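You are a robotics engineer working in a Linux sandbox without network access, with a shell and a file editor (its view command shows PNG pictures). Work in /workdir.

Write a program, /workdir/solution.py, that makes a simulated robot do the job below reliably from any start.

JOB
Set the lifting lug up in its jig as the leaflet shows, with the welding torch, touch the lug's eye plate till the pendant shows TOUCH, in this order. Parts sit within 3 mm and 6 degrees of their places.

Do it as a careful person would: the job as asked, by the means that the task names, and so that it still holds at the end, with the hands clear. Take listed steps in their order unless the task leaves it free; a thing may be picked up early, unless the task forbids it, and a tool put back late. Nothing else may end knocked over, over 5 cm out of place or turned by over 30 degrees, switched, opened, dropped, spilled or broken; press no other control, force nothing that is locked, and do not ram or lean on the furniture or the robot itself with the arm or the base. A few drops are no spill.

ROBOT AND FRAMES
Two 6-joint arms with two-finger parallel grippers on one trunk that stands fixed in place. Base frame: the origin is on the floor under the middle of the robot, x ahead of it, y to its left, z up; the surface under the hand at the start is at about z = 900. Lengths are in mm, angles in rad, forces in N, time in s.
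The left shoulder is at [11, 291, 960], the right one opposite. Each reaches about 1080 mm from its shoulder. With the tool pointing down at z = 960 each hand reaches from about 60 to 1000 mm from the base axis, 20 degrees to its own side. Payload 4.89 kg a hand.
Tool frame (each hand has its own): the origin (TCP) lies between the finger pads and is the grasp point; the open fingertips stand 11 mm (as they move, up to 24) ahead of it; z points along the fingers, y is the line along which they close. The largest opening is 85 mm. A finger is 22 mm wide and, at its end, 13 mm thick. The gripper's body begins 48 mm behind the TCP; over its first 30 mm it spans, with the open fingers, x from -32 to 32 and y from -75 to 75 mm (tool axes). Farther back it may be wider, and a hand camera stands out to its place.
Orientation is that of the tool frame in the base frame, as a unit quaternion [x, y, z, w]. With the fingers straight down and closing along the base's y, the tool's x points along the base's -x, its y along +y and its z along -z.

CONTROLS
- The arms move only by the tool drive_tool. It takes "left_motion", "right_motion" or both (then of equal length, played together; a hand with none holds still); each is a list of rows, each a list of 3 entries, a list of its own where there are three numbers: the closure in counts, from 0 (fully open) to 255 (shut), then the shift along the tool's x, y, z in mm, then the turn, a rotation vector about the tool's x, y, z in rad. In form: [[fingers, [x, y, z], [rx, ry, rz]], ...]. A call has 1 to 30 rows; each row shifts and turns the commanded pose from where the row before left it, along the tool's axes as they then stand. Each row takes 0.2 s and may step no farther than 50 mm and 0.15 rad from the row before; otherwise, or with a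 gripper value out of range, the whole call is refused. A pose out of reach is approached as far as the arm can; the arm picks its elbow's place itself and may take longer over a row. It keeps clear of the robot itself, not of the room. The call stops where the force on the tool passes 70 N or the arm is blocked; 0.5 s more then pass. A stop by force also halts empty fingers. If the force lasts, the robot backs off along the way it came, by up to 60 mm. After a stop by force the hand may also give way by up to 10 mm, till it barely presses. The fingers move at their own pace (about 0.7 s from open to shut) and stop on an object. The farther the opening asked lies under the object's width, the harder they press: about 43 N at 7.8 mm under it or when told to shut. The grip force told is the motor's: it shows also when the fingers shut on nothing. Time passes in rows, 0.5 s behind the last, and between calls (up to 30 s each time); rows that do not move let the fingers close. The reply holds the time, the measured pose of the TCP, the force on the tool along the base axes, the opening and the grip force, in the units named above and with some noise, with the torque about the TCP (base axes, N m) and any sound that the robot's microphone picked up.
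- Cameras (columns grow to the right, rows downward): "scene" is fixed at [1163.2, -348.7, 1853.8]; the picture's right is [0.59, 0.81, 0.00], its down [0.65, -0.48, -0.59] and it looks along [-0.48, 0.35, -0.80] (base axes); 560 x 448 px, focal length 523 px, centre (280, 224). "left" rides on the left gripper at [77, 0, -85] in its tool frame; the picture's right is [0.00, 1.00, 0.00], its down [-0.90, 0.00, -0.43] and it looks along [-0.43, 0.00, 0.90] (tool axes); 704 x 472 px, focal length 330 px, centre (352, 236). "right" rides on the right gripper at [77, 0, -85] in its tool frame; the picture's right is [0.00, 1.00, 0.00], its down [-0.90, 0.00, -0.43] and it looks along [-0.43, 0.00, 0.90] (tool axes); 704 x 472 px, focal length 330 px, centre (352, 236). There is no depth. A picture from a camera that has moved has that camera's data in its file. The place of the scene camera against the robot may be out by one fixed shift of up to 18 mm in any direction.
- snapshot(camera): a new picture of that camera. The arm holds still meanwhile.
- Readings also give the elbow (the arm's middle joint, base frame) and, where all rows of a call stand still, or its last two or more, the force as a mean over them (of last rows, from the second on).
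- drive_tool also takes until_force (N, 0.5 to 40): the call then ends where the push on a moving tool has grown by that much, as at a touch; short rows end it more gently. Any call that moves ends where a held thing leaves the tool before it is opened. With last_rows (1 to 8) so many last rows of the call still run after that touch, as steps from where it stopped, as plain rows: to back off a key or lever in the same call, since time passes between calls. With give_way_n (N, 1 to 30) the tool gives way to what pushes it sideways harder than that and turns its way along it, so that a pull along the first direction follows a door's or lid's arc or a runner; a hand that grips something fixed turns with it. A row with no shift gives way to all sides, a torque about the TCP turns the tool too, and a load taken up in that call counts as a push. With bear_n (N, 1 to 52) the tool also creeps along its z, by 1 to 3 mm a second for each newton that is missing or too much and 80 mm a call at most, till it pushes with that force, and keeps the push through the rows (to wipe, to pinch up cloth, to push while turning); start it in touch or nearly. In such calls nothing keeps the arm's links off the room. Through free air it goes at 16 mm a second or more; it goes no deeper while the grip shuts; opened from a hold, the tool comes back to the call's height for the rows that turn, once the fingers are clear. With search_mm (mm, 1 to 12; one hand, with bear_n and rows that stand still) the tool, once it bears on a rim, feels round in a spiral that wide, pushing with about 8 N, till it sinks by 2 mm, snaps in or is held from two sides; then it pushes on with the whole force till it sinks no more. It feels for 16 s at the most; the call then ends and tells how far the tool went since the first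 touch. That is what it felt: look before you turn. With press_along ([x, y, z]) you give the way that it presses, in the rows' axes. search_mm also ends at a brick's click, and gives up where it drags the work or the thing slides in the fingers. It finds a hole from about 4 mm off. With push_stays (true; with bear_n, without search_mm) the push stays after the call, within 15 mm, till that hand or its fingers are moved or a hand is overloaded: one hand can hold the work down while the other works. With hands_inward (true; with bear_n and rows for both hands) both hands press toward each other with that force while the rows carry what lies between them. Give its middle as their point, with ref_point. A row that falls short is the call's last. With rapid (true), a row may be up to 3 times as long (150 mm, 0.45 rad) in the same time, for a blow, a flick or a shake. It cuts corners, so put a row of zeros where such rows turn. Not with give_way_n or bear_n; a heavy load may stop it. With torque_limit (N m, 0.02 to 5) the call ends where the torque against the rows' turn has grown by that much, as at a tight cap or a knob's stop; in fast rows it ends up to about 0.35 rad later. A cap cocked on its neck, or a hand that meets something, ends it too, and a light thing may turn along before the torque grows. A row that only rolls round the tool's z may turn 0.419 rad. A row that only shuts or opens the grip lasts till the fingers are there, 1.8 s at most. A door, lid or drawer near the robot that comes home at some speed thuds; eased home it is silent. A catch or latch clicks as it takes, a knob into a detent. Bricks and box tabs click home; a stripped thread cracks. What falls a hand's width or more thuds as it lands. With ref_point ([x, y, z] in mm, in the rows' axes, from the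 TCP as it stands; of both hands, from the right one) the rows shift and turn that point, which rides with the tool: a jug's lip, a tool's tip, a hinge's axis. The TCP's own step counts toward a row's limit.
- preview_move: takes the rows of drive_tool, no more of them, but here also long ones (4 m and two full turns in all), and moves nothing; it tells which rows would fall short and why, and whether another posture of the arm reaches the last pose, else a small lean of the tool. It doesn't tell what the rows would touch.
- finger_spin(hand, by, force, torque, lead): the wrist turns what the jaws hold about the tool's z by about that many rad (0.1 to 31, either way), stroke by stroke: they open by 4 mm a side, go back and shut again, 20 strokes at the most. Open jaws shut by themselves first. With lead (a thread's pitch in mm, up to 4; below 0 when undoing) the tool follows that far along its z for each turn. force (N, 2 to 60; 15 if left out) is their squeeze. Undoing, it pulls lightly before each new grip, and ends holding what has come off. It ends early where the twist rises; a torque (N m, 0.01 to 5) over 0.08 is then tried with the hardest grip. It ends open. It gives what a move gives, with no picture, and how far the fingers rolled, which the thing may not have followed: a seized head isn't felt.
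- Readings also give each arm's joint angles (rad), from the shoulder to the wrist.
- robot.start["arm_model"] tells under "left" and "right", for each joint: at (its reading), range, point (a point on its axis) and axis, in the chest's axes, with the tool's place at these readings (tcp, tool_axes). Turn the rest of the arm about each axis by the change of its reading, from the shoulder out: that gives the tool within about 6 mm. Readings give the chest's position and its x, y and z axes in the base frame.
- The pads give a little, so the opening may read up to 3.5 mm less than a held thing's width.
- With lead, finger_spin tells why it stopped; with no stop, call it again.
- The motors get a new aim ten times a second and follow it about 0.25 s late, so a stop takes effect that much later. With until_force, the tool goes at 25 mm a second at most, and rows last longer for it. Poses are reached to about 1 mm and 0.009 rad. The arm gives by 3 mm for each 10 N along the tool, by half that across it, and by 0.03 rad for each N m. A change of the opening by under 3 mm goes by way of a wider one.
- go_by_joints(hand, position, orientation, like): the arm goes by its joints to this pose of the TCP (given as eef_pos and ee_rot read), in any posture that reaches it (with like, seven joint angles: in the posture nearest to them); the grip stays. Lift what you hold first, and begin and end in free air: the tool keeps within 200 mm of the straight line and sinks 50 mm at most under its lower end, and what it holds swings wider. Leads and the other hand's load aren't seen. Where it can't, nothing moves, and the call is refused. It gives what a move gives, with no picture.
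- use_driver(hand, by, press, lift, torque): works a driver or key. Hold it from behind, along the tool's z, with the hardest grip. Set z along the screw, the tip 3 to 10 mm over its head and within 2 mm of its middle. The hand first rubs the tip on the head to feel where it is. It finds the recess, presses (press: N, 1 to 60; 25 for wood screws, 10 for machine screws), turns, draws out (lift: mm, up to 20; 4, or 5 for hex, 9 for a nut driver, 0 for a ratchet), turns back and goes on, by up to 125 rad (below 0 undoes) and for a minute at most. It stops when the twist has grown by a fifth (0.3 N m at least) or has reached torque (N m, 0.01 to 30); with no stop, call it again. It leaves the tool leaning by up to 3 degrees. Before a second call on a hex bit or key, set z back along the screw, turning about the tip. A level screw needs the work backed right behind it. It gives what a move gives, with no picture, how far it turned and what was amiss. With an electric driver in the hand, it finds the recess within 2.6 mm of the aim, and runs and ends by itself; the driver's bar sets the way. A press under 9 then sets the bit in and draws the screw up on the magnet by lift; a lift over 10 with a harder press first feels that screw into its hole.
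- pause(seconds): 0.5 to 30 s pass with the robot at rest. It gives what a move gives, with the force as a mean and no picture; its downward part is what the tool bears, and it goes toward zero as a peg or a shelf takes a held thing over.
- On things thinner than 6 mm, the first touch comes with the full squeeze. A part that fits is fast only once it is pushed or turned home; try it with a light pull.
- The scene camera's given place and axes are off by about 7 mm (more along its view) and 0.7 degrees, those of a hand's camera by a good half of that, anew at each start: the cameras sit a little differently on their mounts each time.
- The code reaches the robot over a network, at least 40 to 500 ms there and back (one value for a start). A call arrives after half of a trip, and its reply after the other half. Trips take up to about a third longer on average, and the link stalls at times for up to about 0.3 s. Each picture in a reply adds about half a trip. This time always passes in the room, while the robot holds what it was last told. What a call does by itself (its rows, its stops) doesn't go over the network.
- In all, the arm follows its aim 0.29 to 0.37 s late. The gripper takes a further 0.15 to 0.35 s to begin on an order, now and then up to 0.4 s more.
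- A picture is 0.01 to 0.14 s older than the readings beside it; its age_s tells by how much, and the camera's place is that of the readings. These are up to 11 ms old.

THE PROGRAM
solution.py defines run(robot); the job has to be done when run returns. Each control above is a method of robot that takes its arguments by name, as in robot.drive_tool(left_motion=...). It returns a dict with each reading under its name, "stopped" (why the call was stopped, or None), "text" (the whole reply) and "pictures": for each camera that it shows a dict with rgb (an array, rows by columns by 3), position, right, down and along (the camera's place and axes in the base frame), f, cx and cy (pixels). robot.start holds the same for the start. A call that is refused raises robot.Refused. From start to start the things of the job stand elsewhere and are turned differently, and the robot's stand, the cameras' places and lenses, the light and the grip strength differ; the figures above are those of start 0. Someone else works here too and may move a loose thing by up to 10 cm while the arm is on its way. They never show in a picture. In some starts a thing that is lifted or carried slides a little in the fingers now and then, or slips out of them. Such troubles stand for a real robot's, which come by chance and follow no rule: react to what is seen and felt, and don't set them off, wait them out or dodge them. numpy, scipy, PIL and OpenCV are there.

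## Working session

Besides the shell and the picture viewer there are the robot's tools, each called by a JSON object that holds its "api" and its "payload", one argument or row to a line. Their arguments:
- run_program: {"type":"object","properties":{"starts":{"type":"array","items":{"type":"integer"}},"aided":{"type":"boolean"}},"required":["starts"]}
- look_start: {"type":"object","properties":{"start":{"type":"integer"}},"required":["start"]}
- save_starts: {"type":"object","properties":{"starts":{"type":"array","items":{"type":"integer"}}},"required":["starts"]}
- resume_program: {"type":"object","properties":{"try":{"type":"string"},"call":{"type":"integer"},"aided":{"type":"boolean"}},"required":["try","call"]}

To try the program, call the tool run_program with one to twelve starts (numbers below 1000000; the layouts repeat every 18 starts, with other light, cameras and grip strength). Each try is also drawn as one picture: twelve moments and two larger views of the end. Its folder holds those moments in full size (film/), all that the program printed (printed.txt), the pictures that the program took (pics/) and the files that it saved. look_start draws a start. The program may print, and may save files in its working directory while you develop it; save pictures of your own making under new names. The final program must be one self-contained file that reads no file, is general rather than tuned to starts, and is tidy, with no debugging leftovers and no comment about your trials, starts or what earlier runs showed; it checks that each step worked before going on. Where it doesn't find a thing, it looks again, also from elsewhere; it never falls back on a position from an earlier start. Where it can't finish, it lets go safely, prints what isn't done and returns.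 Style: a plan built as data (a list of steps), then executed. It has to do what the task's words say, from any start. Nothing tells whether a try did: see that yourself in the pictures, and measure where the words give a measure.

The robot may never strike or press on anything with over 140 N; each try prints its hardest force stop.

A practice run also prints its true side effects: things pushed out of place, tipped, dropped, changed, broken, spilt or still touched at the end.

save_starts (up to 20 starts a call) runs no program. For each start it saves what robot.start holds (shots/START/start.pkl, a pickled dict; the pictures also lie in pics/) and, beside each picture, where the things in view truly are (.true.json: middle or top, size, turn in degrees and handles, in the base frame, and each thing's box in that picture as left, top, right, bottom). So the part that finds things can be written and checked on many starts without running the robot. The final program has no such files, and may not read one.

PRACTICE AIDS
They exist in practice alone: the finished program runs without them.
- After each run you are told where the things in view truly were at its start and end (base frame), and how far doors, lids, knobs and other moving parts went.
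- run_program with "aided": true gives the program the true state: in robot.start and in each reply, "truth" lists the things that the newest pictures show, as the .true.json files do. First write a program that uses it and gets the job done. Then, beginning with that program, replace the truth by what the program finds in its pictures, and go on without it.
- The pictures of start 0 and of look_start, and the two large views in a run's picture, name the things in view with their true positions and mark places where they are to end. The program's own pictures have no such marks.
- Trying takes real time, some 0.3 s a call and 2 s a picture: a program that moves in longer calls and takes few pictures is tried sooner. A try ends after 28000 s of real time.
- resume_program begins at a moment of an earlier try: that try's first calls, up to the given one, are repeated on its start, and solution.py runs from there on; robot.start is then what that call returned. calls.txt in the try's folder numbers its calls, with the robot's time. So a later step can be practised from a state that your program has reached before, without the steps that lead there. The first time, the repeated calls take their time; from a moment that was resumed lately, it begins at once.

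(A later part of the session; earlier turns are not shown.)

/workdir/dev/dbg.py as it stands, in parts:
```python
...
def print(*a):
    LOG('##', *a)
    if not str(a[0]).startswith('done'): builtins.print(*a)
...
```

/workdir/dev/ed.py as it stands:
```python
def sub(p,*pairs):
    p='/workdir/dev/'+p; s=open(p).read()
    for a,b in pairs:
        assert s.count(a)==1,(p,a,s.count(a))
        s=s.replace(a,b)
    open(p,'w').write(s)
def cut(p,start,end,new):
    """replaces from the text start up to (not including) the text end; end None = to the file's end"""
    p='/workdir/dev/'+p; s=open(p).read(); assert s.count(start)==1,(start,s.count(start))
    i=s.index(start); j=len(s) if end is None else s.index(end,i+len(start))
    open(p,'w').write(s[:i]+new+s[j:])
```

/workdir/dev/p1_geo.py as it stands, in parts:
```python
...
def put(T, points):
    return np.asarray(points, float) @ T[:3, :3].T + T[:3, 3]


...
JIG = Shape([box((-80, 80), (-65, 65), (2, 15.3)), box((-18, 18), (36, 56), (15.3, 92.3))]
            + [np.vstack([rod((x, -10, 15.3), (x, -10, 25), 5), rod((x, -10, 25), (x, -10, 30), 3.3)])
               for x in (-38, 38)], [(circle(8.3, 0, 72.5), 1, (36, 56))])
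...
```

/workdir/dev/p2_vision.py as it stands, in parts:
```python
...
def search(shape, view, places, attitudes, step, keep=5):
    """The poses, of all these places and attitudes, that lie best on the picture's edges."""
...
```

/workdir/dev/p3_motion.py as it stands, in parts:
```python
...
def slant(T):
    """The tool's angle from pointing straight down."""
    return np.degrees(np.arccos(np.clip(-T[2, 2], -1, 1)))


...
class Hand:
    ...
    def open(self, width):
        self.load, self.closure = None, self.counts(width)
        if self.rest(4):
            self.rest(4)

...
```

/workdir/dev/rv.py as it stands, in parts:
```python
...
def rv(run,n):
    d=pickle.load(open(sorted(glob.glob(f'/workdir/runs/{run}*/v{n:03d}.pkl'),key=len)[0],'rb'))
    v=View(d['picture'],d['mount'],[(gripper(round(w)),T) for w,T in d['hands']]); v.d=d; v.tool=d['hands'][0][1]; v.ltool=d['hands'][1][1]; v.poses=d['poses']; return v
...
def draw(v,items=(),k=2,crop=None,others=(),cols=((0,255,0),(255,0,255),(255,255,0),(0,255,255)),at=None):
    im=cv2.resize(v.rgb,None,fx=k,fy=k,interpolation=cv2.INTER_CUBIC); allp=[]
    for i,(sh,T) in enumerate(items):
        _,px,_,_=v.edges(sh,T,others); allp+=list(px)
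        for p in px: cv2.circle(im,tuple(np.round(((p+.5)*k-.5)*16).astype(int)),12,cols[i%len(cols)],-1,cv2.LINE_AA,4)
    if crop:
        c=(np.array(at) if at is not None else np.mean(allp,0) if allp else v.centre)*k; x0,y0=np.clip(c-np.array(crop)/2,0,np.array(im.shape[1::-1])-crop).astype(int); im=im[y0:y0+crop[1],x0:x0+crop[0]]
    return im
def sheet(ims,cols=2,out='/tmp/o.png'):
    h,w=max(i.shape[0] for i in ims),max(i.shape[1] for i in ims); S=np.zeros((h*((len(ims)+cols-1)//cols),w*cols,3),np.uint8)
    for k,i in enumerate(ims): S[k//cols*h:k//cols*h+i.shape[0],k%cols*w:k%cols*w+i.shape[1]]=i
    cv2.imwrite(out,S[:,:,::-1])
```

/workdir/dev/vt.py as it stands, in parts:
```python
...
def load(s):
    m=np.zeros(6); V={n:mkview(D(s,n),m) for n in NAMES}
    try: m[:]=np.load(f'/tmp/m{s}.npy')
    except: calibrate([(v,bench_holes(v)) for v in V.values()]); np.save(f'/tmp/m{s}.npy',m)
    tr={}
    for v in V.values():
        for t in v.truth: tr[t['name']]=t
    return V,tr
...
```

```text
truly, at the start (base frame, mm): lug jig middle [485.0, 115.0, 946.0], turned -90.0 degrees; slotted pad middle [404.0, -60.0, 918.0], turned -89.0 degrees; eye plate middle [533.0, -205.0, 949.0], turned -90.0 degrees; gusset middle [533.0, -52.0, 929.0], turned 0.0 degrees; gusset middle [533.0, -112.0, 929.0], turned 0.0 degrees; locating pin middle [461.0, -215.0, 930.0], turned -90.0 degrees; welding torch middle [854.0, 188.0, 917.0], turned 118.0 degrees; arc enable button middle [632.0, -224.0, 961.0], slid to -0.0 (shut 0.0, open 2.0); clear button middle [633.0, -259.0, 963.0], slid to -0.0 (shut 0.0, open 2.0); voltage trim knob middle [672.0, -214.0, 971.0], turned to -0.0 degrees (shut -90.0, open 90.0); gas test button middle [635.0, -294.0, 961.0],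 slid to -0.0 (shut 0.0, open 2.0); wire jog button middle [636.0, -329.0, 961.0], slid to -0.0 (shut 0.0, open 2.0); parts board middle [485.0, -150.0, 915.0], turned -90.0 degrees; pendant power switch middle [712.0, -214.0, 964.0], turned to 12.0 degrees (shut -12.0, open 12.0); jog direction switch middle [677.0, -331.0, 964.0], turned to -12.0 degrees (shut -12.0, open 12.0); control pendant middle [681.0, -275.0, 933.0], turned -88.0 degrees
truly, at the end (base frame, mm): lug jig middle [485.0, 115.0, 946.0], turned -90.0 degrees; slotted pad middle [404.0, -60.0, 918.0], turned -89.0 degrees; eye plate middle [533.0, -205.0, 949.0], turned -90.0 degrees; gusset middle [533.0, -52.0, 929.0], turned 0.0 degrees; gusset middle [533.0, -112.0, 929.0], turned 0.0 degrees; locating pin middle [461.0, -215.0, 930.0], turned -90.0 degrees; welding torch middle [854.0, 188.0, 917.0], turned 118.0 degrees; voltage trim knob middle [672.0, -214.0, 971.0], turned to -0.0 degrees (shut -90.0, open 90.0); arc enable button middle [632.0, -224.0, 961.0], slid to -0.0 (shut 0.0, open 2.0); clear button middle [633.0, -259.0, 963.0], slid to -0.0 (shut 0.0, open 2.0); pendant power switch middle [712.0, -214.0, 964.0], turned to 12.0 degrees (shut -12.0, open 12.0); gas test button middle [635.0, -294.0, 961.0], slid to -0.0 (shut 0.0, open 2.0); parts board middle [485.0, -150.0, 915.0], turned -90.0 degrees; wire jog button middle [636.0, -329.0, 961.0], slid to -0.0 (shut 0.0, open 2.0); emergency stop button middle [712.0, -329.0, 979.0], slid to 0.0 (shut 0.0, open 5.0); control pendant middle [681.0, -275.0, 933.0], turned -88.0 degrees
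truly, parts that move: arc enable button slides from 0 (shut) to 2 (open) mm: -0 at the start, -0 to -0 on the way, -0 at the end; clear button slides from 0 (shut) to 2 (open) mm: -0 at the start, -0 to -0 on the way, -0 at the end; voltage trim knob turns from -90 (shut) to 90 (open) degrees: -0 at the start, -0 to -0 on the way, -0 at the end; gas test button slides from 0 (shut) to 2 (open) mm: -0 at the start, -0 to -0 on the way, -0 at the end; wire jog button slides from 0 (shut) to 2 (open) mm: -0 at the start, -0 to -0 on the way, -0 at the end; pendant power switch turns from -12 (shut) to 12 (open) degrees: 12 at the start, 12 to 12 on the way, 12 at the end; jog direction switch turns from -12 (shut) to 12 (open) degrees: -12 at the start, -12 to -12 on the way, -12 at the end; emergency stop button slides from 0 (shut) to 5 (open) mm: 0 at the start, 0 to 0 on the way, 0 at the end
724, in run
    step.action(cell, *step.arguments)
    ~~~~~~~~~~~^^^^^^^^^^^^^^^^^^^^^^^
  File "solution.py", line 1826, in f
    st.action(c, *a)
    ~~~~~~~~~^^^^^^^
  File "solution.py", line 1131, in survey
    views.append(cell.overview(*outlook))
                 ~~~~~~~~~~~~~^^^^^^^^^^
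  File "solution.py", line 980, in overview
    return self.right.look()
           ~~~~~~~~~~~~~~~^^
  File "solution.py", line 1764, in _lookw
    new = [x for x in g if x not in _C.setdefault('g', [])]; _C['g'] += new
                                                             ~~^^^^^
KeyError: 'g'

calls 5 pics 1 real 8 cpu 3

start 210: the program ran to its end; ended at 9 s after 5 calls; force stops 0; side effects: none; picture: runs/031_start210/film.png
truly, at the start (base frame, mm): lug jig middle [528.0, 105.0, 946.0], turned 71.0 degrees; slotted pad middle [498.0, -111.0, 920.0], turned -105.0 degrees; eye plate middle [583.0, -205.0, 949.0], turned -90.0 degrees; gusset middle [583.0, -52.0, 929.0], turned 0.0 degrees; gusset middle [583.0, -112.0, 929.0], turned 0.0 degrees; locating pin middle [511.0, -215.0, 930.0], turned -90.0 degrees; welding torch middle [904.0, 188.0, 917.0], turned 118.0 degrees; parts board middle [535.0, -150.0, 915.0], turned -90.0 degrees; arc enable button middle [682.0, -224.0, 961.0], slid to -0.0 (shut 0.0, open 2.0); clear button middle [683.0, -259.0, 963.0], slid to -0.0 (shut 0.0, open 2.0); voltage trim knob middle [722.0, -214.0, 971.0], turned to -0.0 degrees (shut -90.0, open 90.0); gas test button middle [685.0, -294.0, 961.0], slid to -0.0 (shut 0.0, open 2.0); wire jog button middle [686.0, -329.0, 961.0], slid to -0.0 (shut 0.0, open 2.0); pendant power switch middle [762.0, -214.0, 964.0], turned to 12.0 degrees (shut -12.0, open 12.0); control pendant middle [731.0, -275.0, 933.0], turned -88.0 degrees; jog direction switch middle [727.0, -331.0, 964.0], turned to -12.0 degrees (shut -12.0, open 12.0)
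truly, at the end (base frame, mm): lug jig middle [528.0, 105.0, 946.0], turned 71.0 degrees; slotted pad middle [498.0, -111.0, 920.0], turned -105.0 degrees; eye plate middle [583.0, -205.0, 949.0], turned -90.0 degrees; gusset middle [583.0, -52.0, 929.0], turned 0.0 degrees; gusset middle [583.0, -112.0, 929.0], turned 0.0 degrees; locating pin middle [511.0, -215.0, 930.0], turned -90.0 degrees; welding torch middle [904.0, 188.0, 917.0], turned 118.0 degrees; arc enable button middle [682.0, -224.0, 961.0], slid to -0.0 (shut 0.0, open 2.0); voltage trim knob middle [722.0, -214.0, 971.0], turned to -0.0 degrees (shut -90.0, open 90.0); clear button middle [683.0, -259.0, 963.0], slid to -0.0 (shut 0.0, open 2.0); parts board middle [535.0, -150.0, 915.0], turned -90.0 degrees; gas test button middle [685.0, -294.0, 961.0], slid to -0.0 (shut 0.0, open 2.0); pendant power switch middle [762.0, -214.0, 964.0], turned to 12.0 degrees (shut -12.0, open 12.0); wire jog button middle [686.0, -329.0, 961.0], slid to -0.0 (shut 0.0, open 2.0); control pendant middle [731.0, -275.0, 933.0], turned -88.0 degrees; jog direction switch middle [727.0, -331.0, 964.0], turned to -12.0 degrees (shut -12.0, open 12.0)
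truly, parts that move: arc enable button slides from 0 (shut) to 2 (open) mm: -0 at the start, -0 to -0 on the way, -0 at the end; clear button slides from 0 (shut) to 2 (open) mm: -0 at the start, -0 to -0 on the way, -0 at the end; voltage trim knob turns from -90 (shut) to 90 (open) degrees: -0 at the start, -0 to -0 on the way, -0 at the end; gas test button slides from 0 (shut) to 2 (open) mm: -0 at the start, -0 to -0 on the way, -0 at the end; wire jog button slides from 0 (shut) to 2 (open) mm: -0 at the start, -0 to -0 on the way, -0 at the end; pendant power switch turns from -12 (shut) to 12 (open) degrees: 12 at the start, 12 to 12 on the way, 12 at the end; jog direction switch turns from -12 (shut) to 12 (open) degrees: -12 at the start, -12 to -12 on the way, -12 at the end
724, in run
    step.action(cell, *step.arguments)
    ~~~~~~~~~~~^^^^^^^^^^^^^^^^^^^^^^^
  File "solution.py", line 1826, in f
    st.action(c, *a)
    ~~~~~~~~~^^^^^^^
  File "solution.py", line 1131, in survey
    views.append(cell.overview(*outlook))
                 ~~~~~~~~~~~~~^^^^^^^^^^
  File "solution.py", line 980, in overview
    return self.right.look()
           ~~~~~~~~~~~~~~~^^
  File "solution.py", line 1764, in _lookw
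    new = [x for x in g if x not in _C.setdefault('g', [])]; _C['g'] += new
                                                             ~~^^^^^
KeyError: 'g'

calls 5 pics 1 real 8 cpu 3

start 211: the program ran to its end; ended at 11 s after 5 calls; force stops 0; side effects: none; picture: runs/031_start211/film.png
truly, at the start (base frame, mm): lug jig middle [386.0, 113.0, 946.0], turned -179.0 degrees; slotted pad middle [540.0, 99.0, 904.0], turned 158.0 degrees; eye plate middle [483.0, -155.0, 949.0], turned -90.0 degrees; gusset middle [483.0, -2.0, 929.0], turned 0.0 degrees; gusset middle [483.0, -62.0, 929.0], turned 0.0 degrees; locating pin middle [411.0, -164.0, 930.0], turned -90.0 degrees; welding torch middle [804.0, 238.0, 917.0], turned 118.0 degrees; red welding magnet middle [680.0, 332.0, 943.0], turned 0.0 degrees; upright steel tab middle [632.0, 295.0, 929.0], turned -90.0 degrees; short stop pin middle [579.0, 420.0, 910.0], turned -90.0 degrees; steel base plate middle [590.0, 303.0, 905.0], turned -90.0 degrees; leaflet middle [435.0, 505.0, 1033.0], turned -90.0 degrees; welding pliers middle [790.0, 580.0, 1007.0], turned -13.0 degrees; pliers handle middle [820.0, 572.0, 1025.0], turned to 0.1 degrees (shut 0.0, open 24.0); parts board middle [435.0, -100.0, 915.0], turned -90.0 degrees; arc enable button middle [582.0, -174.0, 961.0], slid to -0.0 (shut 0.0, open 2.0)
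truly, at the end (base frame, mm): lug jig middle [386.0, 113.0, 946.0], turned -179.0 degrees; slotted pad middle [540.0, 99.0, 904.0], turned 158.0 degrees; eye plate middle [483.0, -155.0, 949.0], turned -90.0 degrees; gusset middle [483.0, -2.0, 929.0], turned 0.0 degrees; gusset middle [483.0, -62.0, 929.0], turned 0.0 degrees; locating pin middle [411.0, -164.0, 930.0], turned -90.0 degrees; welding torch middle [804.0, 238.0, 917.0], turned 118.0 degrees; voltage trim knob middle [622.0, -164.0, 971.0], turned to -0.0 degrees (shut -90.0, open 90.0); arc enable button middle [582.0, -174.0, 961.0], slid to -0.0 (shut 0.0, open 2.0); clear button middle [583.0, -209.0, 963.0], slid to -0.0 (shut 0.0, open 2.0); pendant power switch middle [662.0, -164.0, 964.0], turned to 12.0 degrees (shut -12.0, open 12.0); gas test button middle [585.0, -244.0, 961.0], slid to -0.0 (shut 0.0, open 2.0); emergency stop button middle [662.0, -279.0, 979.0], slid to 0.0 (shut 0.0, open 5.0); wire jog button middle [586.0, -279.0, 961.0], slid to -0.0 (shut 0.0, open 2.0); jog direction switch middle [627.0, -280.0, 964.0], turned to -12.0 degrees (shut -12.0, open 12.0); control pendant middle [631.0, -225.0, 933.0], turned -88.0 degrees
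truly, parts that move: pliers handle turns from 0 (shut) to 24 (open) degrees: 0.1 at the start, 0.1 to 0.1 on the way, 0.1 at the end; arc enable button slides from 0 (shut) to 2 (open) mm: -0 at the start, -0 to -0 on the way, -0 at the end; clear button slides from 0 (shut) to 2 (open) mm: -0 at the start, -0 to -0 on the way, -0 at the end; gas test button slides from 0 (shut) to 2 (open) mm: -0 at the start, -0 to -0 on the way, -0 at the end; voltage trim knob turns from -90 (shut) to 90 (open) degrees: -0 at the start, -0 to -0 on the way, -0 at the end; wire jog button slides from 0 (shut) to 2 (open) mm: -0 at the start, -0 to -0 on the way, -0 at the end; pendant power switch turns from -12 (shut) to 12 (open) degrees: 12 at the start, 12 to 12 on the way, 12 at the end; emergency stop button slides from 0 (shut) to 5 (open) mm: 0 at the start, 0 to 0 on the way, 0 at the end
724, in run
    step.action(cell, *step.arguments)
    ~~~~~~~~~~~^^^^^^^^^^^^^^^^^^^^^^^
  File "solution.py", line 1826, in f
    st.action(c, *a)
    ~~~~~~~~~^^^^^^^
  File "solution.py", line 1131, in survey
    views.append(cell.overview(*outlook))
                 ~~~~~~~~~~~~~^^^^^^^^^^
  File "solution.py", line 980, in overview
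    return self.right.look()
           ~~~~~~~~~~~~~~~^^
  File "solution.py", line 1764, in _lookw
    new = [x for x in g if x not in _C.setdefault('g', [])]; _C['g'] += new
                                                             ~~^^^^^
KeyError: 'g'

calls 5 pics 1 real 10 cpu 3
```

```bash
cd /workdir; python3 - <<'E'
exec(open('dev/ed.py').read())
sub('dbg.py',("    new = [x for x in g if x not in _C.setdefault('g', [])]; _C['g'] += new","    _C.setdefault('g', []); new = [x for x in g if x not in _C['g']]; _C['g'] += new"))
E
f() { grep -v "^  fit\|^ look\|settle\|until_force.: [0-9]}  $" runs/030_start$1/log.txt | cut -c1-170; }; f 1102 | awk '/## inner gusset/{p=1} p' | head -90
```

```text
## inner gusset call 139 t402.9 cpu122
  best GUSSET v[32, 33] 0.73 d[-0.1 -0.1  0.  -0.6  0.1  0. ] -> [ 543.8 -170.   916.7] y3.7 t0.6
  choose_grasp: inner gusset [ 9.5  0.  32.   0.  -0.   0. ] cost 0.00
  shut: w4.6 F[0.3 0.5 0.1]
   TRUE parts board [498.0, -211.0, 915.0] -86.0 0
   TRUE gusset [([495.0, 64.0, 1008.0], 0.0, 1)]
 c161 t454.1 r [499.   65.1 968.2] y-179.9 t0.6 F[0.2 0.3 0.1] w4.6 {'until_force': 4} stopped in row 7 (right hand): the force on the tool changed by as much as was aske
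 c164 t459.1 r [498.9  64.6 968.2] y-179.9 t0.5 F[ 2.2 -0.1  1. ] w4.6 {'until_force': 4} stopped in row 6 (right hand): the force on the tool changed by as much as was a
 c167 t463.9 r [499.7  64.8 973.8] y-179.9 t0.4 F[-2.8 -0.5  0. ] w4.6 {'until_force': 4} stopped in row 4 (right hand): the force on the tool changed by as much as was a
 c170 t468.6 r [498.   65.4 974.9] y-179.9 t0.4 F[1.9 0.3 0.3] w4.6 {'until_force': 4} stopped in row 5 (right hand): the force on the tool changed by as much as was aske
  insert: False [-1.5  0.7 19.6 -0.1  0.2 -0. ] (40s)
## trouble (stand a gusset between the eye plate and the post): the inner gusset did not go in
## inner gusset call 171 t471.3 cpu127
 c178 t486.7 r [ 554.2 -168.6  961.6] y-176.3 t0.0 F[-0.3 -0.4  0.2] w4.6 {'until_force': 3} stopped in row 6 (right hand): the force on the tool changed by as much as wa
 c181 t491.9 r [ 553.6 -168.4  961.4] y-176.3 t0.4 F[ 0.4 -0.9  0.5] w4.6 {'until_force': 3} stopped in row 7 (right hand): the force on the tool changed by as much as wa
 c184 t496.8 r [ 553.8 -169.5  961.5] y-176.3 t0.5 F[ 0.1 -0.5  0.7] w4.6 {'until_force': 3} stopped in row 6 (right hand): the force on the tool changed by as much as wa
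 c187 t502.0 r [ 553.5 -167.5  961.4] y-176.3 t0.4 F[ 0.4 -0.6 -0.2] w4.6 {'until_force': 3} stopped in row 7 (right hand): the force on the tool changed by as much as wa
 c190 t507.1 r [ 554.4 -170.9  961.4] y-176.3 t0.2 F[ 1.1 -0.3 -0.6] w4.6 {'until_force': 3} stopped in row 7 (right hand): the force on the tool changed by as much as wa
 c194 t513.6 r [ 554.  -166.   961.4] y-176.2 t0.4 F[-0.6 -1.1  0.3] w4.6 {'until_force': 3} stopped in row 6 (right hand): the force on the tool changed by as much as wa
 c198 t520.4 r [ 553.7 -172.   961.5] y-176.3 t0.4 F[-0.1 -0.5  1. ] w4.6 {'until_force': 3} stopped in row 7 (right hand): the force on the tool changed by as much as wa
  stand_in_slot: False [ 544.2 -170.   966.6] y4.2 t0.5 (100s)
  choose_pinch: inner gusset slot True w23/35 slant 50 [  -0.   -22.6   20.9 -104.1  104.1   37.9] cost 1.51
  choose_spot: [ 698.3 -130.8  907.6] y0.1 t40.0
 c201 t534.3 r [ 708.  -111.8  940.3] y-179.9 t40.1 F[-0.7  0.7 -0.1] w4.6 {'until_force': 3} stopped in row 17 (right hand): the force on the tool changed by as much as 
   TRUE locating pin [478.0, -278.0, 930.0] -87.0 90
   TRUE gusset [([541.0, -112.0, 929.0], 3.0, 0), ([698.0, -129.0, 902.0], 2.0, 90)]
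   TRUE parts board [499.0, -213.0, 915.0] -87.0 0
  refine: v[36, 37, 38] 0.50 d[  0.2   3.3 -17.3 -27.8  -1.4   0.7] mid [ 698.  -130.4  904.9] (1s)
  rummage: v[36, 37, 38] 0.71[ 698. -130.  902.] 0.46[ 696. -132.  904.] 0.38[ 694. -125.  907.] 0.37[ 698. -129.  903.] (20s)
  refine: v[36, 37, 38] 0.71 d[-0.  -0.1 -0.  -0.4  0.   1.2] mid [ 698.  -129.7  901.7] (2s)
  refine: v[36, 37, 38] 0.47 d[-0.5 -2.2  0.5 -3.3  0.4 -3.1] mid [ 696.5 -131.1  902.3] (2s)
  examine: True [ 698.1 -140.8  901. ] y0.5 t87.0 (56s)
  choose_grasp: NONE
  choose_pinch: inner gusset slot True NONE
  choose_pinch: inner gusset slot False NONE
## trouble (stand a gusset between the eye plate and the post): the inner gusset lies so that it cannot be taken
## inner gusset call 211 t562.1 cpu155
  refine: v[39, 40, 41] 0.63 d[ 0.5 -1.   0.2 -2.8 -1.   1.3] mid [ 698.2 -129.5  902.1] (4s)
  rummage: v[39, 40, 41] 0.62[ 698. -129.  902.] 0.45[ 696. -131.  902.] 0.36[ 692. -122.  903.] 0.31[ 715. -118.  902.] (28s)
  refine: v[39, 40, 41] 0.63 d[ 0.1 -0.1  0.   0.1 -0.1 -1. ] mid [ 698.3 -129.4  902.5] (1s)
  refine: v[39, 40, 41] 0.44 d[ 0.  -0.8  0.2 -2.8 -0.   0.5] mid [ 696.4 -130.9  901.6] (1s)
  examine: True [ 698.5 -140.7  902.1] y1.5 t89.9 (69s)
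  choose_grasp: NONE
  choose_pinch: inner gusset slot True w23/35 slant 50 [  -0.   -22.6   20.9 -104.1  104.1   37.9] cost 1.51 (8s)
## trouble (stand a gusset between the eye plate and the post): the inner gusset is no longer where it was
## inner gusset call 219 t619.8 cpu176
  refine: v[43, 44, 45] 0.65 d[-0.3  1.3  0.   0.6  0.4  0.7] mid [ 698.1 -129.5  900.9] (3s)
  rummage: v[43, 44, 45] 0.66[ 698. -129.  901.] 0.42[ 696. -131.  902.] 0.32[ 688. -130.  910.] 0.30[ 697. -127.  903.] (10s)
  refine: v[43, 44, 45] 0.65 d[-0.  -0.2 -0.1 -0.8 -0.1  1.1] mid [ 698.1 -129.5  900.9] (0s)
  refine: v[43, 44, 45] 0.43 d[ 0.1 -1.1  0.4 -3.7 -0.5  0.5] mid [ 696.3 -130.6  902. ] (0s)
  examine: True [ 698.4 -140.6  900.7] y1.1 t88.7 (39s)
  choose_grasp: NONE
  choose_pinch: inner gusset slot True NONE
  choose_pinch: inner gusset slot False NONE
## trouble (stand a gusset between the eye plate and the post): the inner gusset lies so that it cannot be taken
## inner gusset call 226 t641.7 cpu195
  refine: v[46, 47, 48] 0.63 d[ 0.  -1.  -0.3 -1.5 -0.   3. ] mid [ 698.1 -129.7  901.6] (2s)
  rummage: v[46, 47, 48] 0.63[ 698. -130.  902.] 0.43[ 697. -131.  902.] 0.42[ 688. -131.  916.] 0.39[ 693. -129.  902.] (10s)
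  refine: v[46, 47, 48] 0.63 d[ 0.   0.1  0.   0.3 -0.  -0. ] mid [ 698.  -129.7  901.7] (1s)
  refine: v[46, 47, 48] 0.45 d[-0.2 -1.3  0.6 -4.5  0.4  0.9] mid [ 696.4 -130.7  901.7] (1s)
  examine: True [ 698.3 -141.   901.6] y1.4 t89.6 (37s)
  choose_grasp: NONE
  choose_pinch: inner gusset slot True w23/35 slant 50 [  -0.   -22.6   20.9 -104.1 -104.1  -37.9] cost 1.51
  shut: w22.7 F[ 0.3 -0.1  0. ]
   TRUE gusset [([543.0, -170.0, 978.0], 4.0, 1)]
  best GUSSET v[50] 0.71 d[ 0.  -0.7 -0.1 -2.2 -0.3  0.3] -> [ 543.5 -170.6  966.4] y3.9 t2.1
 c252 t728.4 r [ 545.4 -192.2  949.7] y92.6 t42.2 F[-0.4 -0.2  1. ] w22.7 {'until_force': 3} stopped in row 7 (right hand): the force on the tool changed by as much as wa
 c255 t733.6 r [ 545.1 -191.3  949.5] y92.6 t42.2 F[0.8 0.5 0.9] w22.7 {'until_force': 3} stopped in row 7 (right hand): the force on the tool changed by as much as was a
 c260 t741.8 r [ 544.8 -193.8  949.7] y93.1 t42.1 F[ 0.9 -0.3  0.6] w22.7 {'until_force': 3} stopped in row 7 (right hand): the force on the tool changed by as much as wa
 c264 t748.5 r [ 545.9 -190.9  949.6] y93.1 t42.0 F[-0.2  0.4  0.7] w22.7 {'until_force': 3} stopped in row 7 (right hand): the force on the tool changed by as much as wa
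 c268 t756.0 r [ 545.5 -195.   946.6] y93.2 t41.8 F[-0.1 -0.8  0.8] w22.7 {'until_force': 3} stopped in row 11 (right hand): the force on the tool changed by as much as w
 c273 t764.2 r [ 545.2 -189.4  949.7] y93.0 t41.8 F[ 0.1 -0.3 -0.3] w22.7 {'until_force': 3} stopped in row 7 (right hand): the force on the tool changed by as much as wa
 c277 t771.1 r [ 545.1 -195.6  949.7] y93.0 t41.8 F[ 0.5 -0.4  0.2] w22.7 {'until_force': 3} stopped in row 8 (right hand): the force on the tool changed by as much as wa
  stand_in_slot: False [ 544.1 -170.3  966.1] y3.7 t0.3 (82s)
  choose_pinch: inner gusset slot True w23/35 slant 50 [  -0.   -22.6   20.9 -104.1  104.1   37.9] cost 1.51
  choose_spot: [ 698.4 -138.7  903.7] y-0.0 t82.0
 c280 t785.2 r [ 698.  -122.2  930.6] y88.7 t40.0 F[0.1 0.1 0.7] w22.7 {'until_force': 3} stopped in row 19 (right hand): the force on the tool changed by as much as was 
   TRUE locating pin [479.0, -277.0, 930.0] -87.0 90
   TRUE parts board [499.0, -212.0, 915.0] -87.0 0
   TRUE gusset [([541.0, -111.0, 929.0], 4.0, 0), ([698.0, -128.0, 902.0], -2.0, 90)]
  refine: v[51, 52, 53] 0.66 d[-0.1  3.8 -1.2 -9.4  1.7  3. ] mid [ 698.4 -128.6  901. ] (1s)
  rummage: v[51, 52, 53] 0.66[ 698. -129.  901.] 0.47[ 697. -129.  901.] 0.37[ 699. -121.  903.] 0.34[ 695. -123.  903.] (11s)
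  refine: v[51, 52, 53] 0.66 d[ 0.   0.  -0.   0.1 -0.  -0.4] mid [ 698.4 -128.6  900.9] (1s)
  refine: v[51, 52, 53] 0.46 d[-0.   0.5  0.1  1.   0.   1.2] mid [ 696.6 -129.2  901.7] (1s)
  examine: True [ 698.1 -139.7  901.3] y-1.9 t88.5 (31s)
  choose_grasp: NONE
  choose_pinch: inner gusset slot True NONE
  choose_pinch: inner gusset slot False NONE
## trouble (stand a gusset between the eye plate and the post): the inner gusset lies so that it cannot be taken
## inner gusset call 289 t806.3 cpu244
```

```bash
cd /workdir; grep -v "settle" runs/030_start1102/log.txt | cut -c1-150 | awk '/insert: True/{n++} n>=2' | head -48
```

```text
  insert: True [-0.3  0.1 -0.1 -0.2 -0.1  0.1] (19s)
   TRUE eye plate [475.0, 65.0, 955.0] 90.0 0
 look 30 right call 137
 look 31 right call 139
  fit JIG v[30, 31] 0.87 d[-0.1  0.1  0.1 -0.  -0.   0. ] -> [485.   64.7 898.7] y-90.0 t0.0
  fit PAD v[30, 31] 0.90 d[ 0.1 -0.2  0.8  0.3  0.   0.1] -> [474.8  64.6 919.6] y-89.9 t0.3
  fit EYE v[30, 31] 0.77 d[ 0.1 -0.4 -0.1 -0.4 -0.4  0.2] -> [474.3  64.5 923.4] y-89.7 t0.4
## inner gusset call 139 t402.9 cpu122
 look 32 right call 141
 look 33 right call 143
  fit BOARD v[32, 33] 0.80 d[ 0.1 -0.1  0.  -0.  -0.   0. ] -> [ 498.4 -210.9  898.7] y-86.3 t0.0
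  best GUSSET v[32, 33] 0.73 d[-0.1 -0.1  0.  -0.6  0.1  0. ] -> [ 543.8 -170.   916.7] y3.7 t0.6
  choose_grasp: inner gusset [ 9.5  0.  32.   0.  -0.   0. ] cost 0.00
 look 34 right call 145
  fit GUSSET v[34] 0.75 d[ 0.4 -0.1  0.  -0.   0.   0.1] -> [ 544.2 -170.1  916.7] y3.8 t0.7
 c149 t430.0 r [ 552.9 -168.7  951.9] y-176.2 t0.8 F[ 0.6 -0.3 -0.8] w19.5 {'until_force': 5}  
  shut: w4.6 F[0.3 0.5 0.1]
   TRUE parts board [498.0, -211.0, 915.0] -86.0 0
   TRUE gusset [([495.0, 64.0, 1008.0], 0.0, 1)]
 look 35 right call 156
  fit GUSSET v[35] 0.51 d[ 1.3  0.   1.2 -0.2  0.8  0. ] -> [ 495.7   64.3 1010.2] y-0.1 t0.5
  fit JIG v[35] 0.88 d[ 0.  -0.  -0.3  0.  -0.1 -0. ] -> [484.9  64.6 898.4] y-90.0 t0.1
 c157 t447.5 r [502.7  64.4 979.8] y-179.7 t0.3 F[-0.1  0.1 -0.4] w4.6 {'until_force': 4}  
 c161 t454.1 r [499.   65.1 968.2] y-179.9 t0.6 F[0.2 0.3 0.1] w4.6 {'until_force': 4} stopped in row 7 (right hand): the force on the tool changed by
 c164 t459.1 r [498.9  64.6 968.2] y-179.9 t0.5 F[ 2.2 -0.1  1. ] w4.6 {'until_force': 4} stopped in row 6 (right hand): the force on the tool changed
 c167 t463.9 r [499.7  64.8 973.8] y-179.9 t0.4 F[-2.8 -0.5  0. ] w4.6 {'until_force': 4} stopped in row 4 (right hand): the force on the tool changed
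 c170 t468.6 r [498.   65.4 974.9] y-179.9 t0.4 F[1.9 0.3 0.3] w4.6 {'until_force': 4} stopped in row 5 (right hand): the force on the tool changed by
  insert: False [-1.5  0.7 19.6 -0.1  0.2 -0. ] (40s)
## trouble (stand a gusset between the eye plate and the post): the inner gusset did not go in
## inner gusset call 171 t471.3 cpu127
 c174 t480.2 r [ 554.3 -169.4  968.4] y-176.3 t0.1 F[-0.1 -0.2  0.2] w4.6 {'until_force': 3}  
 c178 t486.7 r [ 554.2 -168.6  961.6] y-176.3 t0.0 F[-0.3 -0.4  0.2] w4.6 {'until_force': 3} stopped in row 6 (right hand): the force on the tool chan
 c181 t491.9 r [ 553.6 -168.4  961.4] y-176.3 t0.4 F[ 0.4 -0.9  0.5] w4.6 {'until_force': 3} stopped in row 7 (right hand): the force on the tool chan
 c184 t496.8 r [ 553.8 -169.5  961.5] y-176.3 t0.5 F[ 0.1 -0.5  0.7] w4.6 {'until_force': 3} stopped in row 6 (right hand): the force on the tool chan
 c187 t502.0 r [ 553.5 -167.5  961.4] y-176.3 t0.4 F[ 0.4 -0.6 -0.2] w4.6 {'until_force': 3} stopped in row 7 (right hand): the force on the tool chan
 c190 t507.1 r [ 554.4 -170.9  961.4] y-176.3 t0.2 F[ 1.1 -0.3 -0.6] w4.6 {'until_force': 3} stopped in row 7 (right hand): the force on the tool chan
 c194 t513.6 r [ 554.  -166.   961.4] y-176.2 t0.4 F[-0.6 -1.1  0.3] w4.6 {'until_force': 3} stopped in row 6 (right hand): the force on the tool chan
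 c198 t520.4 r [ 553.7 -172.   961.5] y-176.3 t0.4 F[-0.1 -0.5  1. ] w4.6 {'until_force': 3} stopped in row 7 (right hand): the force on the tool chan
  stand_in_slot: False [ 544.2 -170.   966.6] y4.2 t0.5 (100s)
  choose_pinch: inner gusset slot True w23/35 slant 50 [  -0.   -22.6   20.9 -104.1  104.1   37.9] cost 1.51
  choose_spot: [ 698.3 -130.8  907.6] y0.1 t40.0
 c201 t534.3 r [ 708.  -111.8  940.3] y-179.9 t40.1 F[-0.7  0.7 -0.1] w4.6 {'until_force': 3} stopped in row 17 (right hand): the force on the tool ch
   TRUE locating pin [478.0, -278.0, 930.0] -87.0 90
   TRUE gusset [([541.0, -112.0, 929.0], 3.0, 0), ([698.0, -129.0, 902.0], 2.0, 90)]
 look 36 right call 206
   TRUE parts board [499.0, -213.0, 915.0] -87.0 0
 look 37 right call 208
 look 38 right call 211
```

```bash
cd /workdir; cat > /tmp/a.py <<'E'
exec(open('dev/rv.py').read())
ims=[]
for n in (30,34,35,50):
    v=rv('030_start1102',n); ims.append(draw(v,[],2,crop=(600,500),at=(352,230) if n!=30 else (352,170)))
sheet(ims)
E
OMP_NUM_THREADS=1 python3 /tmp/a.py
```

```text
(no output)
```

View /tmp/o.png

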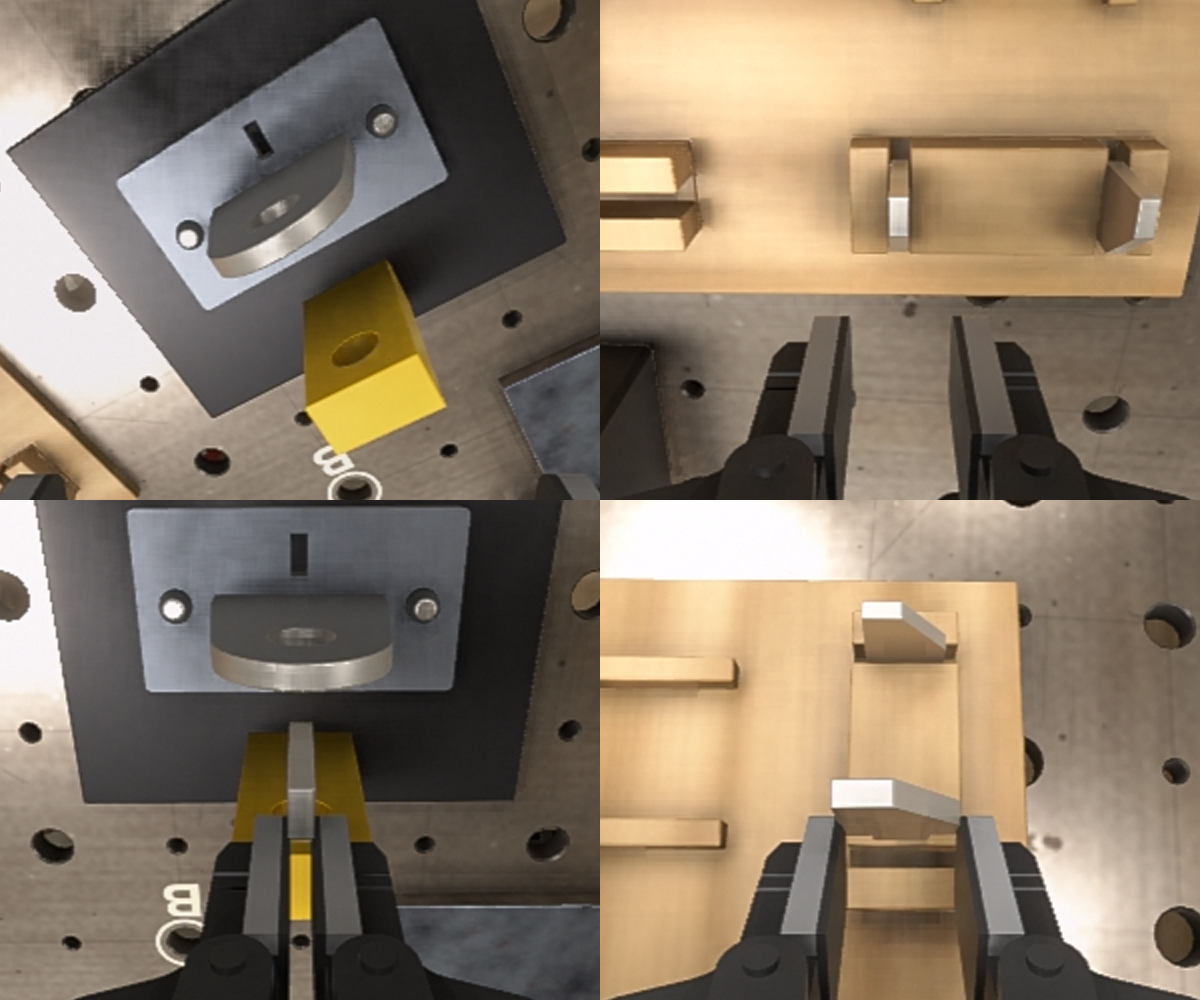

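```bash
cd /workdir; cat > /tmp/g.py <<'E'
import re,glob,numpy as np
for f in sorted(glob.glob('runs/02[2-9]*/log.txt')+glob.glob('runs/030*/log.txt')):
    L=open(f).read().split('\n'); on=False; out=[]; jig=None
    for l in L:
        m=re.search(r'fit JIG .*-> \[\s*(\S+)\s+(\S+)\s+(\S+?)\s*\] y(\S+)',l)
        if m: jig=[float(x) for x in m.groups()]
        if l.startswith('## ') and ' call ' in l: on='inner' in l
        m=re.search(r"^ c\d+ t\S+ r \[\s*(\S+)\s+(\S+)\s+(\S+?)\s*\] y(\S+) t(\S+) F\[\s*(\S+)\s+(\S+)\s+(\S+?)\s*\] w(\S+) (\{.*\}) (stopped)?",l)
        if on and m and jig and ("force': 4" in m[10] or 'bear' in m[10]):
            a=np.radians(jig[3]); n=np.array([-np.sin(a),np.cos(a)]); p=np.array([float(m[1]),float(m[2])])-jig[:2]; F=np.array([float(m[6]),float(m[7])])
            out.append(f"{p@n+10:.1f}/{float(m[3]):.0f}/F{F@n:.0f}{'S' if m[11] else ''}{'b' if 'bear' in m[10] else ''}")
    if out: print(f[5:-8],' '.join(out[1:9]))
E
python3 /tmp/g.py
```

```text
023_start3 25.0/972/F2S 24.6/970/F2S
024_start3 23.4/981/F-0 23.7/967/F1 23.2/956/F1S
024_start40 24.3/979/F-0 23.9/966/F0 24.5/955/F0S
024_start41 25.0/980/F0 25.4/967/F-0 25.1/955/F1S
025_start3 22.6/981/F-1 24.2/968/F-0 23.7/963/F-0S 23.8/957/F1b
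025_start38 23.8/980/F-0 23.5/968/F1 24.0/963/F1S 24.5/957/F1Sb
025_start42 25.0/980/F0 24.4/966/F1 24.2/959/F-1S 24.5/958/F0b 24.6/958/F-1b 24.5/958/F0b
025_start43 25.0/981/F-1 25.7/973/F-1S
026_start3 24.3/968/F-0 24.7/956/F1S
029_start50 24.3/967/F-1 24.8/963/F-0S 25.1/957/F0Sb
029_start60 24.8/968/F0 24.0/962/F0S 25.1/956/F0Sb
029_start61 24.4/967/F0 25.1/956/F1S
030_start1101 24.6/966/F0 25.2/963/F0S 25.1/955/F-0Sb
030_start1102 24.1/968/F0S 24.0/968/F2S 24.8/974/F-3S 23.1/975/F2S
030_start1103 23.3/968/F1 24.3/956/F1S
030_start1104 23.9/968/F-0 24.6/956/F1S
030_start1105 25.7/972/F1S 24.3/967/F-0 25.6/956/F1S
030_start1107 25.1/967/F-0 25.0/956/F-1
```

```bash
cd /workdir; f() { grep -v "^  fit\|^ look\|settle\|until_force.: [0-9]}  $" runs/030_start$1/log.txt | cut -c1-125; }; f 1105 | awk '/STAGED DROP pin/{p=1} p' | head -42; echo ======; f 1106 | awk '/## pad/{p=1} p' | grep -v "^  refine" | head -50
```

```text
STAGED DROP pin [ 502.9  -58.6 1039.5]
## trouble (push the pin through the eye plate and the post): staged drop
## pin call 199 t562.6 cpu131
   TRUE locating pin [449.0, -103.0, 915.0] -154.0 92
  best PIN v[43, 44] 0.20 d[-7.6  0.   0.3 -0.  -0.   0. ] -> [ 425.3 -315.   930.2] y-0.1 t0.0
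  rummage: v[45, 46, 47] 0.83[ 449. -104.  916.] 0.40[624.  38. 924.] 0.32[ 439. -107.  921.] 0.32[490.  -4. 936.] (46s)
  refine: v[48, 49, 50] 0.81 d[ -0.1   0.1  -0.3 -11.1  -0.2  -0. ] mid [ 448.9 -103.7  915.4] (4s)
  examine: True [437.7 -78.  914.3] y-66.4 t2.6 (49s)
  choose_pin_grasp: 83.0 [ 3.2  0.  14.1  0.  30.   0. ] roll -40 (28s)
  shut: w28.0 F[0.6 0.4 1. ]
   TRUE locating pin [544.0, 88.0, 997.0] 165.0 90
 c237 t689.4 r [497.7 114.6 982.8] y54.4 t48.5 F[ 0.1 -0.2  0.2] w28.0 {'until_force': 4} stopped in row 6 (right hand): the 
 c238 t691.5 r [495.8 108.6 983.2] y54.3 t48.6 F[0.8 0.3 0.6] w28.0 {'bear_n': 5, 'give_way_n': 1.5}  
  push_pin: None end 17.6 gap 17.7 (18s)
   TRUE eye plate [470.0, 49.0, 955.0] 165.0 0
   TRUE locating pin [469.0, 41.0, 972.0] 165.0 91
  best PAD v[53, 54] 0.82 d[-0.1  0.1 -2.7  0.   0.   0. ] -> [470.   48.3 920.8] y165.2 t0.0
  best PIN v[53, 54] 0.83 d[-13.6   0.8  -1.    0.   -0.1  -0.4] -> [476.   67.8 971.4] y-105.2 t0.1
  best PIN v[57, 58] 0.81 d[-13.5   1.2  -0.9   0.   -0.1  -0.7] -> [476.4  67.6 971.5] y-105.5 t0.1
## pin call 255 t747.1 cpu192
  choose_pin_grasp: 17.3 [-13.    0.   16.3   0.   -0.    0. ] roll -30
## trouble (push the pin through the eye plate and the post): there is no free way for the right arm
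## pin call 255 t747.1 cpu197
  refine: v[59, 60, 61] 0.52 d[ 0.1  1.3 -0.3  1.9 -0.  -0.6] mid [468.8  40.4 971.6] (2s)
  rummage: v[59, 60, 61] 0.35[469.  45. 960.] 0.31[485.  43. 931.] 0.22[482.  66. 927.] 0.22[474.  55. 945.] (14s)
  refine: v[59, 60, 61] 0.46 d[  2.    1.    5.    2.2 -12.    4.1] mid [468.8  40.7 970.2] (1s)
  refine: v[59, 60, 61] 0.35 d[-1.8  0.3 -0.8 -7.7 -0.9 -0.4] mid [485.7  44.7 930.4] (1s)
  examine: False  (42s)
  rummage: v[62, 63, 64] 0.38[430. 123. 934.] 0.34[381. 170. 916.] 0.33[448. 160. 923.] 0.32[428. -15. 937.] (26s)
  refine: v[65, 66, 67] 0.39 d[ 6.9  1.3 -3.8 -2.9  3.7  0.5] mid [437.2 121.5 928.1] (1s)
  rummage: v[65, 66, 67] 0.37[434. 122. 933.] 0.36[445. 117. 926.] 0.33[444. 122. 922.] 0.28[446. 119. 926.] (12s)
  refine: v[65, 66, 67] 0.37 d[-1.8  0.2 -2.7  3.3  1.4 -0.8] mid [432.4 122.9 929.5] (1s)
  refine: v[65, 66, 67] 0.33 d[ 1.5 -1.4  7.7 -5.  10.   0.4] mid [443.5 118.9 928.4] (2s)
  examine: False  (45s)
  rummage: v[68, 69, 70] 0.36[842.  59. 912.] 0.32[779.  12. 927.] 0.26[702.  94. 940.] 0.25[664. 149. 919.] (31s)
  rummage: v[71, 72] 0.39[443. 401. 923.] 0.34[664. 182. 970.] 0.30[621. 242. 931.] 0.29[645. 147. 927.] (18s)
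  refine: v[73] 0.15 d[-3.4 -2.  -0.5 15.4  5.9  2.5] mid [440.2 397.7 920. ] (0s)
  rummage: v[73] 0.52[413. 419. 947.] 0.43[418. 394. 935.] 0.18[419. 403. 920.] 0.05[430. 408. 915.] (3s)
  refine: v[73] 0.64 d[-5.4 -0.3  7.2 13.2 10.  -0.6] mid [414.7 425.2 947.5] (0s)
  refine: v[73] 0.43 d[ 3.  -1.5 -3.5 10.9  1.7 -1.8] mid [420.6 394.1 930.1] (0s)
  examine: True [424.3 451.3 943.5] y-110.2 t8.4 (16s)
  choose_pin_grasp: NONE
======
## pad call 13 t54.4 cpu49
  examine: True [512.8 -47.1 920.8] y88.4 t0.7 (20s)
  choose_grasp: pad [-37.    2.5  19.2   0.   -0.  180. ] cost 0.81
  shut: w0.1 F[-4.9 -0.4 15.8]
## trouble (set the pad on the dowels): the right hand did not catch hold
## pad call 29 t92.4 cpu55
   TRUE slotted pad [534.0, -46.0, 920.0] -91.0 0
  rummage: v[10, 11, 12] 0.85[535. -46. 921.] 0.85[535. -46. 921.] 0.85[535. -46. 921.] 0.85[535. -46. 921.] (25s)
  examine: True [534.7 -46.3 920.6] y89.4 t0.4 (43s)
  choose_grasp: pad [-37.    2.5  19.2   0.   -0.  180. ] cost 0.81
  shut: w55.8 F[ 0.  -0.8  0.3]
   TRUE slotted pad [525.0, 115.0, 1004.0] 90.0 0
 c55 t170.3 r [525.2  76.9 951.7] y90.2 t0.6 F[-0.7  0.8 -3.3] w55.8 {'until_force': 4} stopped in row 9 (right hand): the fo
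 c56 t173.0 r [525.2  77.1 940. ] y90.0 t0.5 F[-1.5 -0.9  2.4] w55.8 {'bear_n': 8, 'give_way_n': 1.5}  
  insert: True [ 0.4  0.7  0.7  0.1  0.1 -0.2] (22s)
   TRUE slotted pad [525.0, 115.0, 920.0] -90.0 0
## eye plate call 63 t188.8 cpu85
  best EYE v[17, 18] 0.82 d[  -0.2   -0.     0.1   -0.5    0.3 -179.9] -> [ 597.4 -174.5  918.1] y88.4 t0.3
  choose_grasp: eye plate [-0.  0. 69.  0. -0.  0.] cost 0.00
  shut: w6.5 F[-0.5 -0.3 -0.4]
STAGED DROP eye plate [ 534.1   79.1 1004.9]
## trouble (stand the eye plate in the long slot): staged drop
## eye plate call 79 t226.7 cpu89
   TRUE eye plate [550.0, 89.0, 958.0] 120.0 31
  best EYE v[20, 21] 0.23 d[ 4.9 -0.1 -0.   1.5  0.   0.1] -> [ 597.3 -179.4  918. ] y-91.5 t1.5
  rummage: v[22, 23, 24] 0.39[525. -11. 946.] 0.37[606. 137. 943.] 0.36[528.  32. 959.] 0.34[489. 198. 950.] (81s)
  rummage: v[25, 26, 27] 0.28[505. -12. 957.] 0.27[507. -12. 956.] 0.24[500.  -6. 929.] 0.18[507. -42. 907.] (18s)
  examine: False  (60s)
  rummage: v[28, 29, 30] 0.54[732. 231. 938.] 0.38[884. 120. 914.] 0.38[906. 179. 925.] 0.32[689. 144. 950.] (54s)
  examine: True [738.9 204.1 942.3] y17.3 t83.9 (28s)
  choose_grasp: NONE
  choose_pinch: eye plate slot True NONE
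  choose_pinch: eye plate slot False NONE (19s)
## trouble (stand the eye plate in the long slot): the eye plate lies so that it cannot be taken
## eye plate call 103 t356.2 cpu211
  rummage: v[32, 33] 0.38[733. 247. 934.] 0.37[735. 223. 951.] 0.33[735. 266. 945.] 0.32[734. 250. 959.] (12s)
  examine: False  (34s)
  rummage: v[34, 35] 0.33[739. 237. 973.] 0.32[788. 249. 962.] 0.31[891. 185. 931.] 0.30[878.  92. 937.] (65s)
  rummage: v[36] 0.44[948. 285. 971.] 0.43[908. 102. 944.] 0.43[892. 125. 939.] 0.40[1021.  344.  924.] (24s)
  rummage: v[37, 38, 39] 0.39[521. 203. 945.] 0.36[485. 272. 951.] 0.35[487. 264. 948.] 0.35[446. 300. 946.] (90s)
  rummage: v[40, 41, 42] 0.33[534. 197. 940.] 0.25[500. 234. 929.] 0.25[503. 234. 937.] 0.21[511. 234. 951.] (15s)
  examine: False  (89s)
  rummage: v[43, 44, 45] 0.52[533.  24. 947.] 0.47[570.  29. 928.] 0.44[581.  24. 950.] 0.43[524.  29. 929.] (46s)
  rummage: v[46, 47, 48] 0.37[506.  22. 953.] 0.37[533.  22. 950.] 0.36[508.  29. 923.] 0.30[511.  29. 950.] (18s)
  examine: False  (55s)
  rummage: v[49, 50, 51] 0.41[535.  28. 925.] 0.37[549.  24. 937.] 0.32[537.  32. 939.] 0.31[538.  26. 937.] (16s)
  examine: False  (49s)
  rummage: v[52, 53, 54] 0.41[505.  36. 941.] 0.32[510.  28. 951.] 0.30[505.  24. 942.] 0.30[503.  58. 913.] (21s)
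  examine: False  (55s)
  rummage: v[55, 56] 0.41[821.  47. 966.] 0.37[989. -42. 907.] 0.35[887.  61. 951.] 0.30[915.  19. 918.] (35s)
```

```bash
cd /workdir; cat > /tmp/a.py <<'E'
exec(open('dev/rv.py').read())
import re
# all in-hand looks with truth: how far has the part moved in the fingers?
names={'GUSSET':'gusset','EYE':'eye plate','PAD':'slotted pad','PIN':'locating pin'}
for f in sorted(glob.glob('runs/02[4-9]*/v*.pkl')+glob.glob('runs/030*/v*.pkl')):
    d=pickle.load(open(f,'rb'))
    ld=d.get('load',[None])[0]
    if not ld or ld[0] not in names or d['side']!='right': continue
    tool=d['hands'][0][1]; sh=globals()[ld[0]]; mid=put(tool@ld[1],sh.middle)
    tr=[t for t in d['truth'] if t['name']==names[ld[0]] and t['centre'][2]>965]
    if not tr: continue
    t=min(tr,key=lambda t:norm(mid-t['centre'])); e=np.array(t['centre'])-mid
    if norm(e)>2.6: print(f[5:],ld[0],e,'tilt',t['tilt'],round(slant(tool)))
E
OMP_NUM_THREADS=1 python3 /tmp/a.py; grep -A12 "## pad call 13" runs/030_start1106/log.txt | cut -c1-150 | tail -9
```

```text
029_start60/v009.pkl PAD [ 0.11  0.81 -5.32] tilt 7 0
030_start1102/v035.pkl GUSSET [  0.67  -0.24 -12.17] tilt 1 1
  refine: v[6, 7, 8] 0.83 d[-0.   0.1  1.7  0.2  1.2 -0. ] mid [512.8 -47.1 920.8] (1s)
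  examine: True [512.8 -47.1 920.8] y88.4 t0.7 (20s)
  choose_grasp: pad [-37.    2.5  19.2   0.   -0.  180. ] cost 0.81
 look 9 right call 21
  fit PAD v[9] 0.91 d[ 0.  -0.1  0.   0.  -0.   0. ] -> [513.  -47.1 920.9] y88.4 t0.7
 c25 t84.2 r [509.  -83.9 942.7] y88.5 t0.6 F[ 0.2  0.2 -0.4] w66.4 {'until_force': 5}  
  shut: w0.1 F[-4.9 -0.4 15.8]
## trouble (set the pad on the dowels): the right hand did not catch hold
## pad call 29 t92.4 cpu55
```

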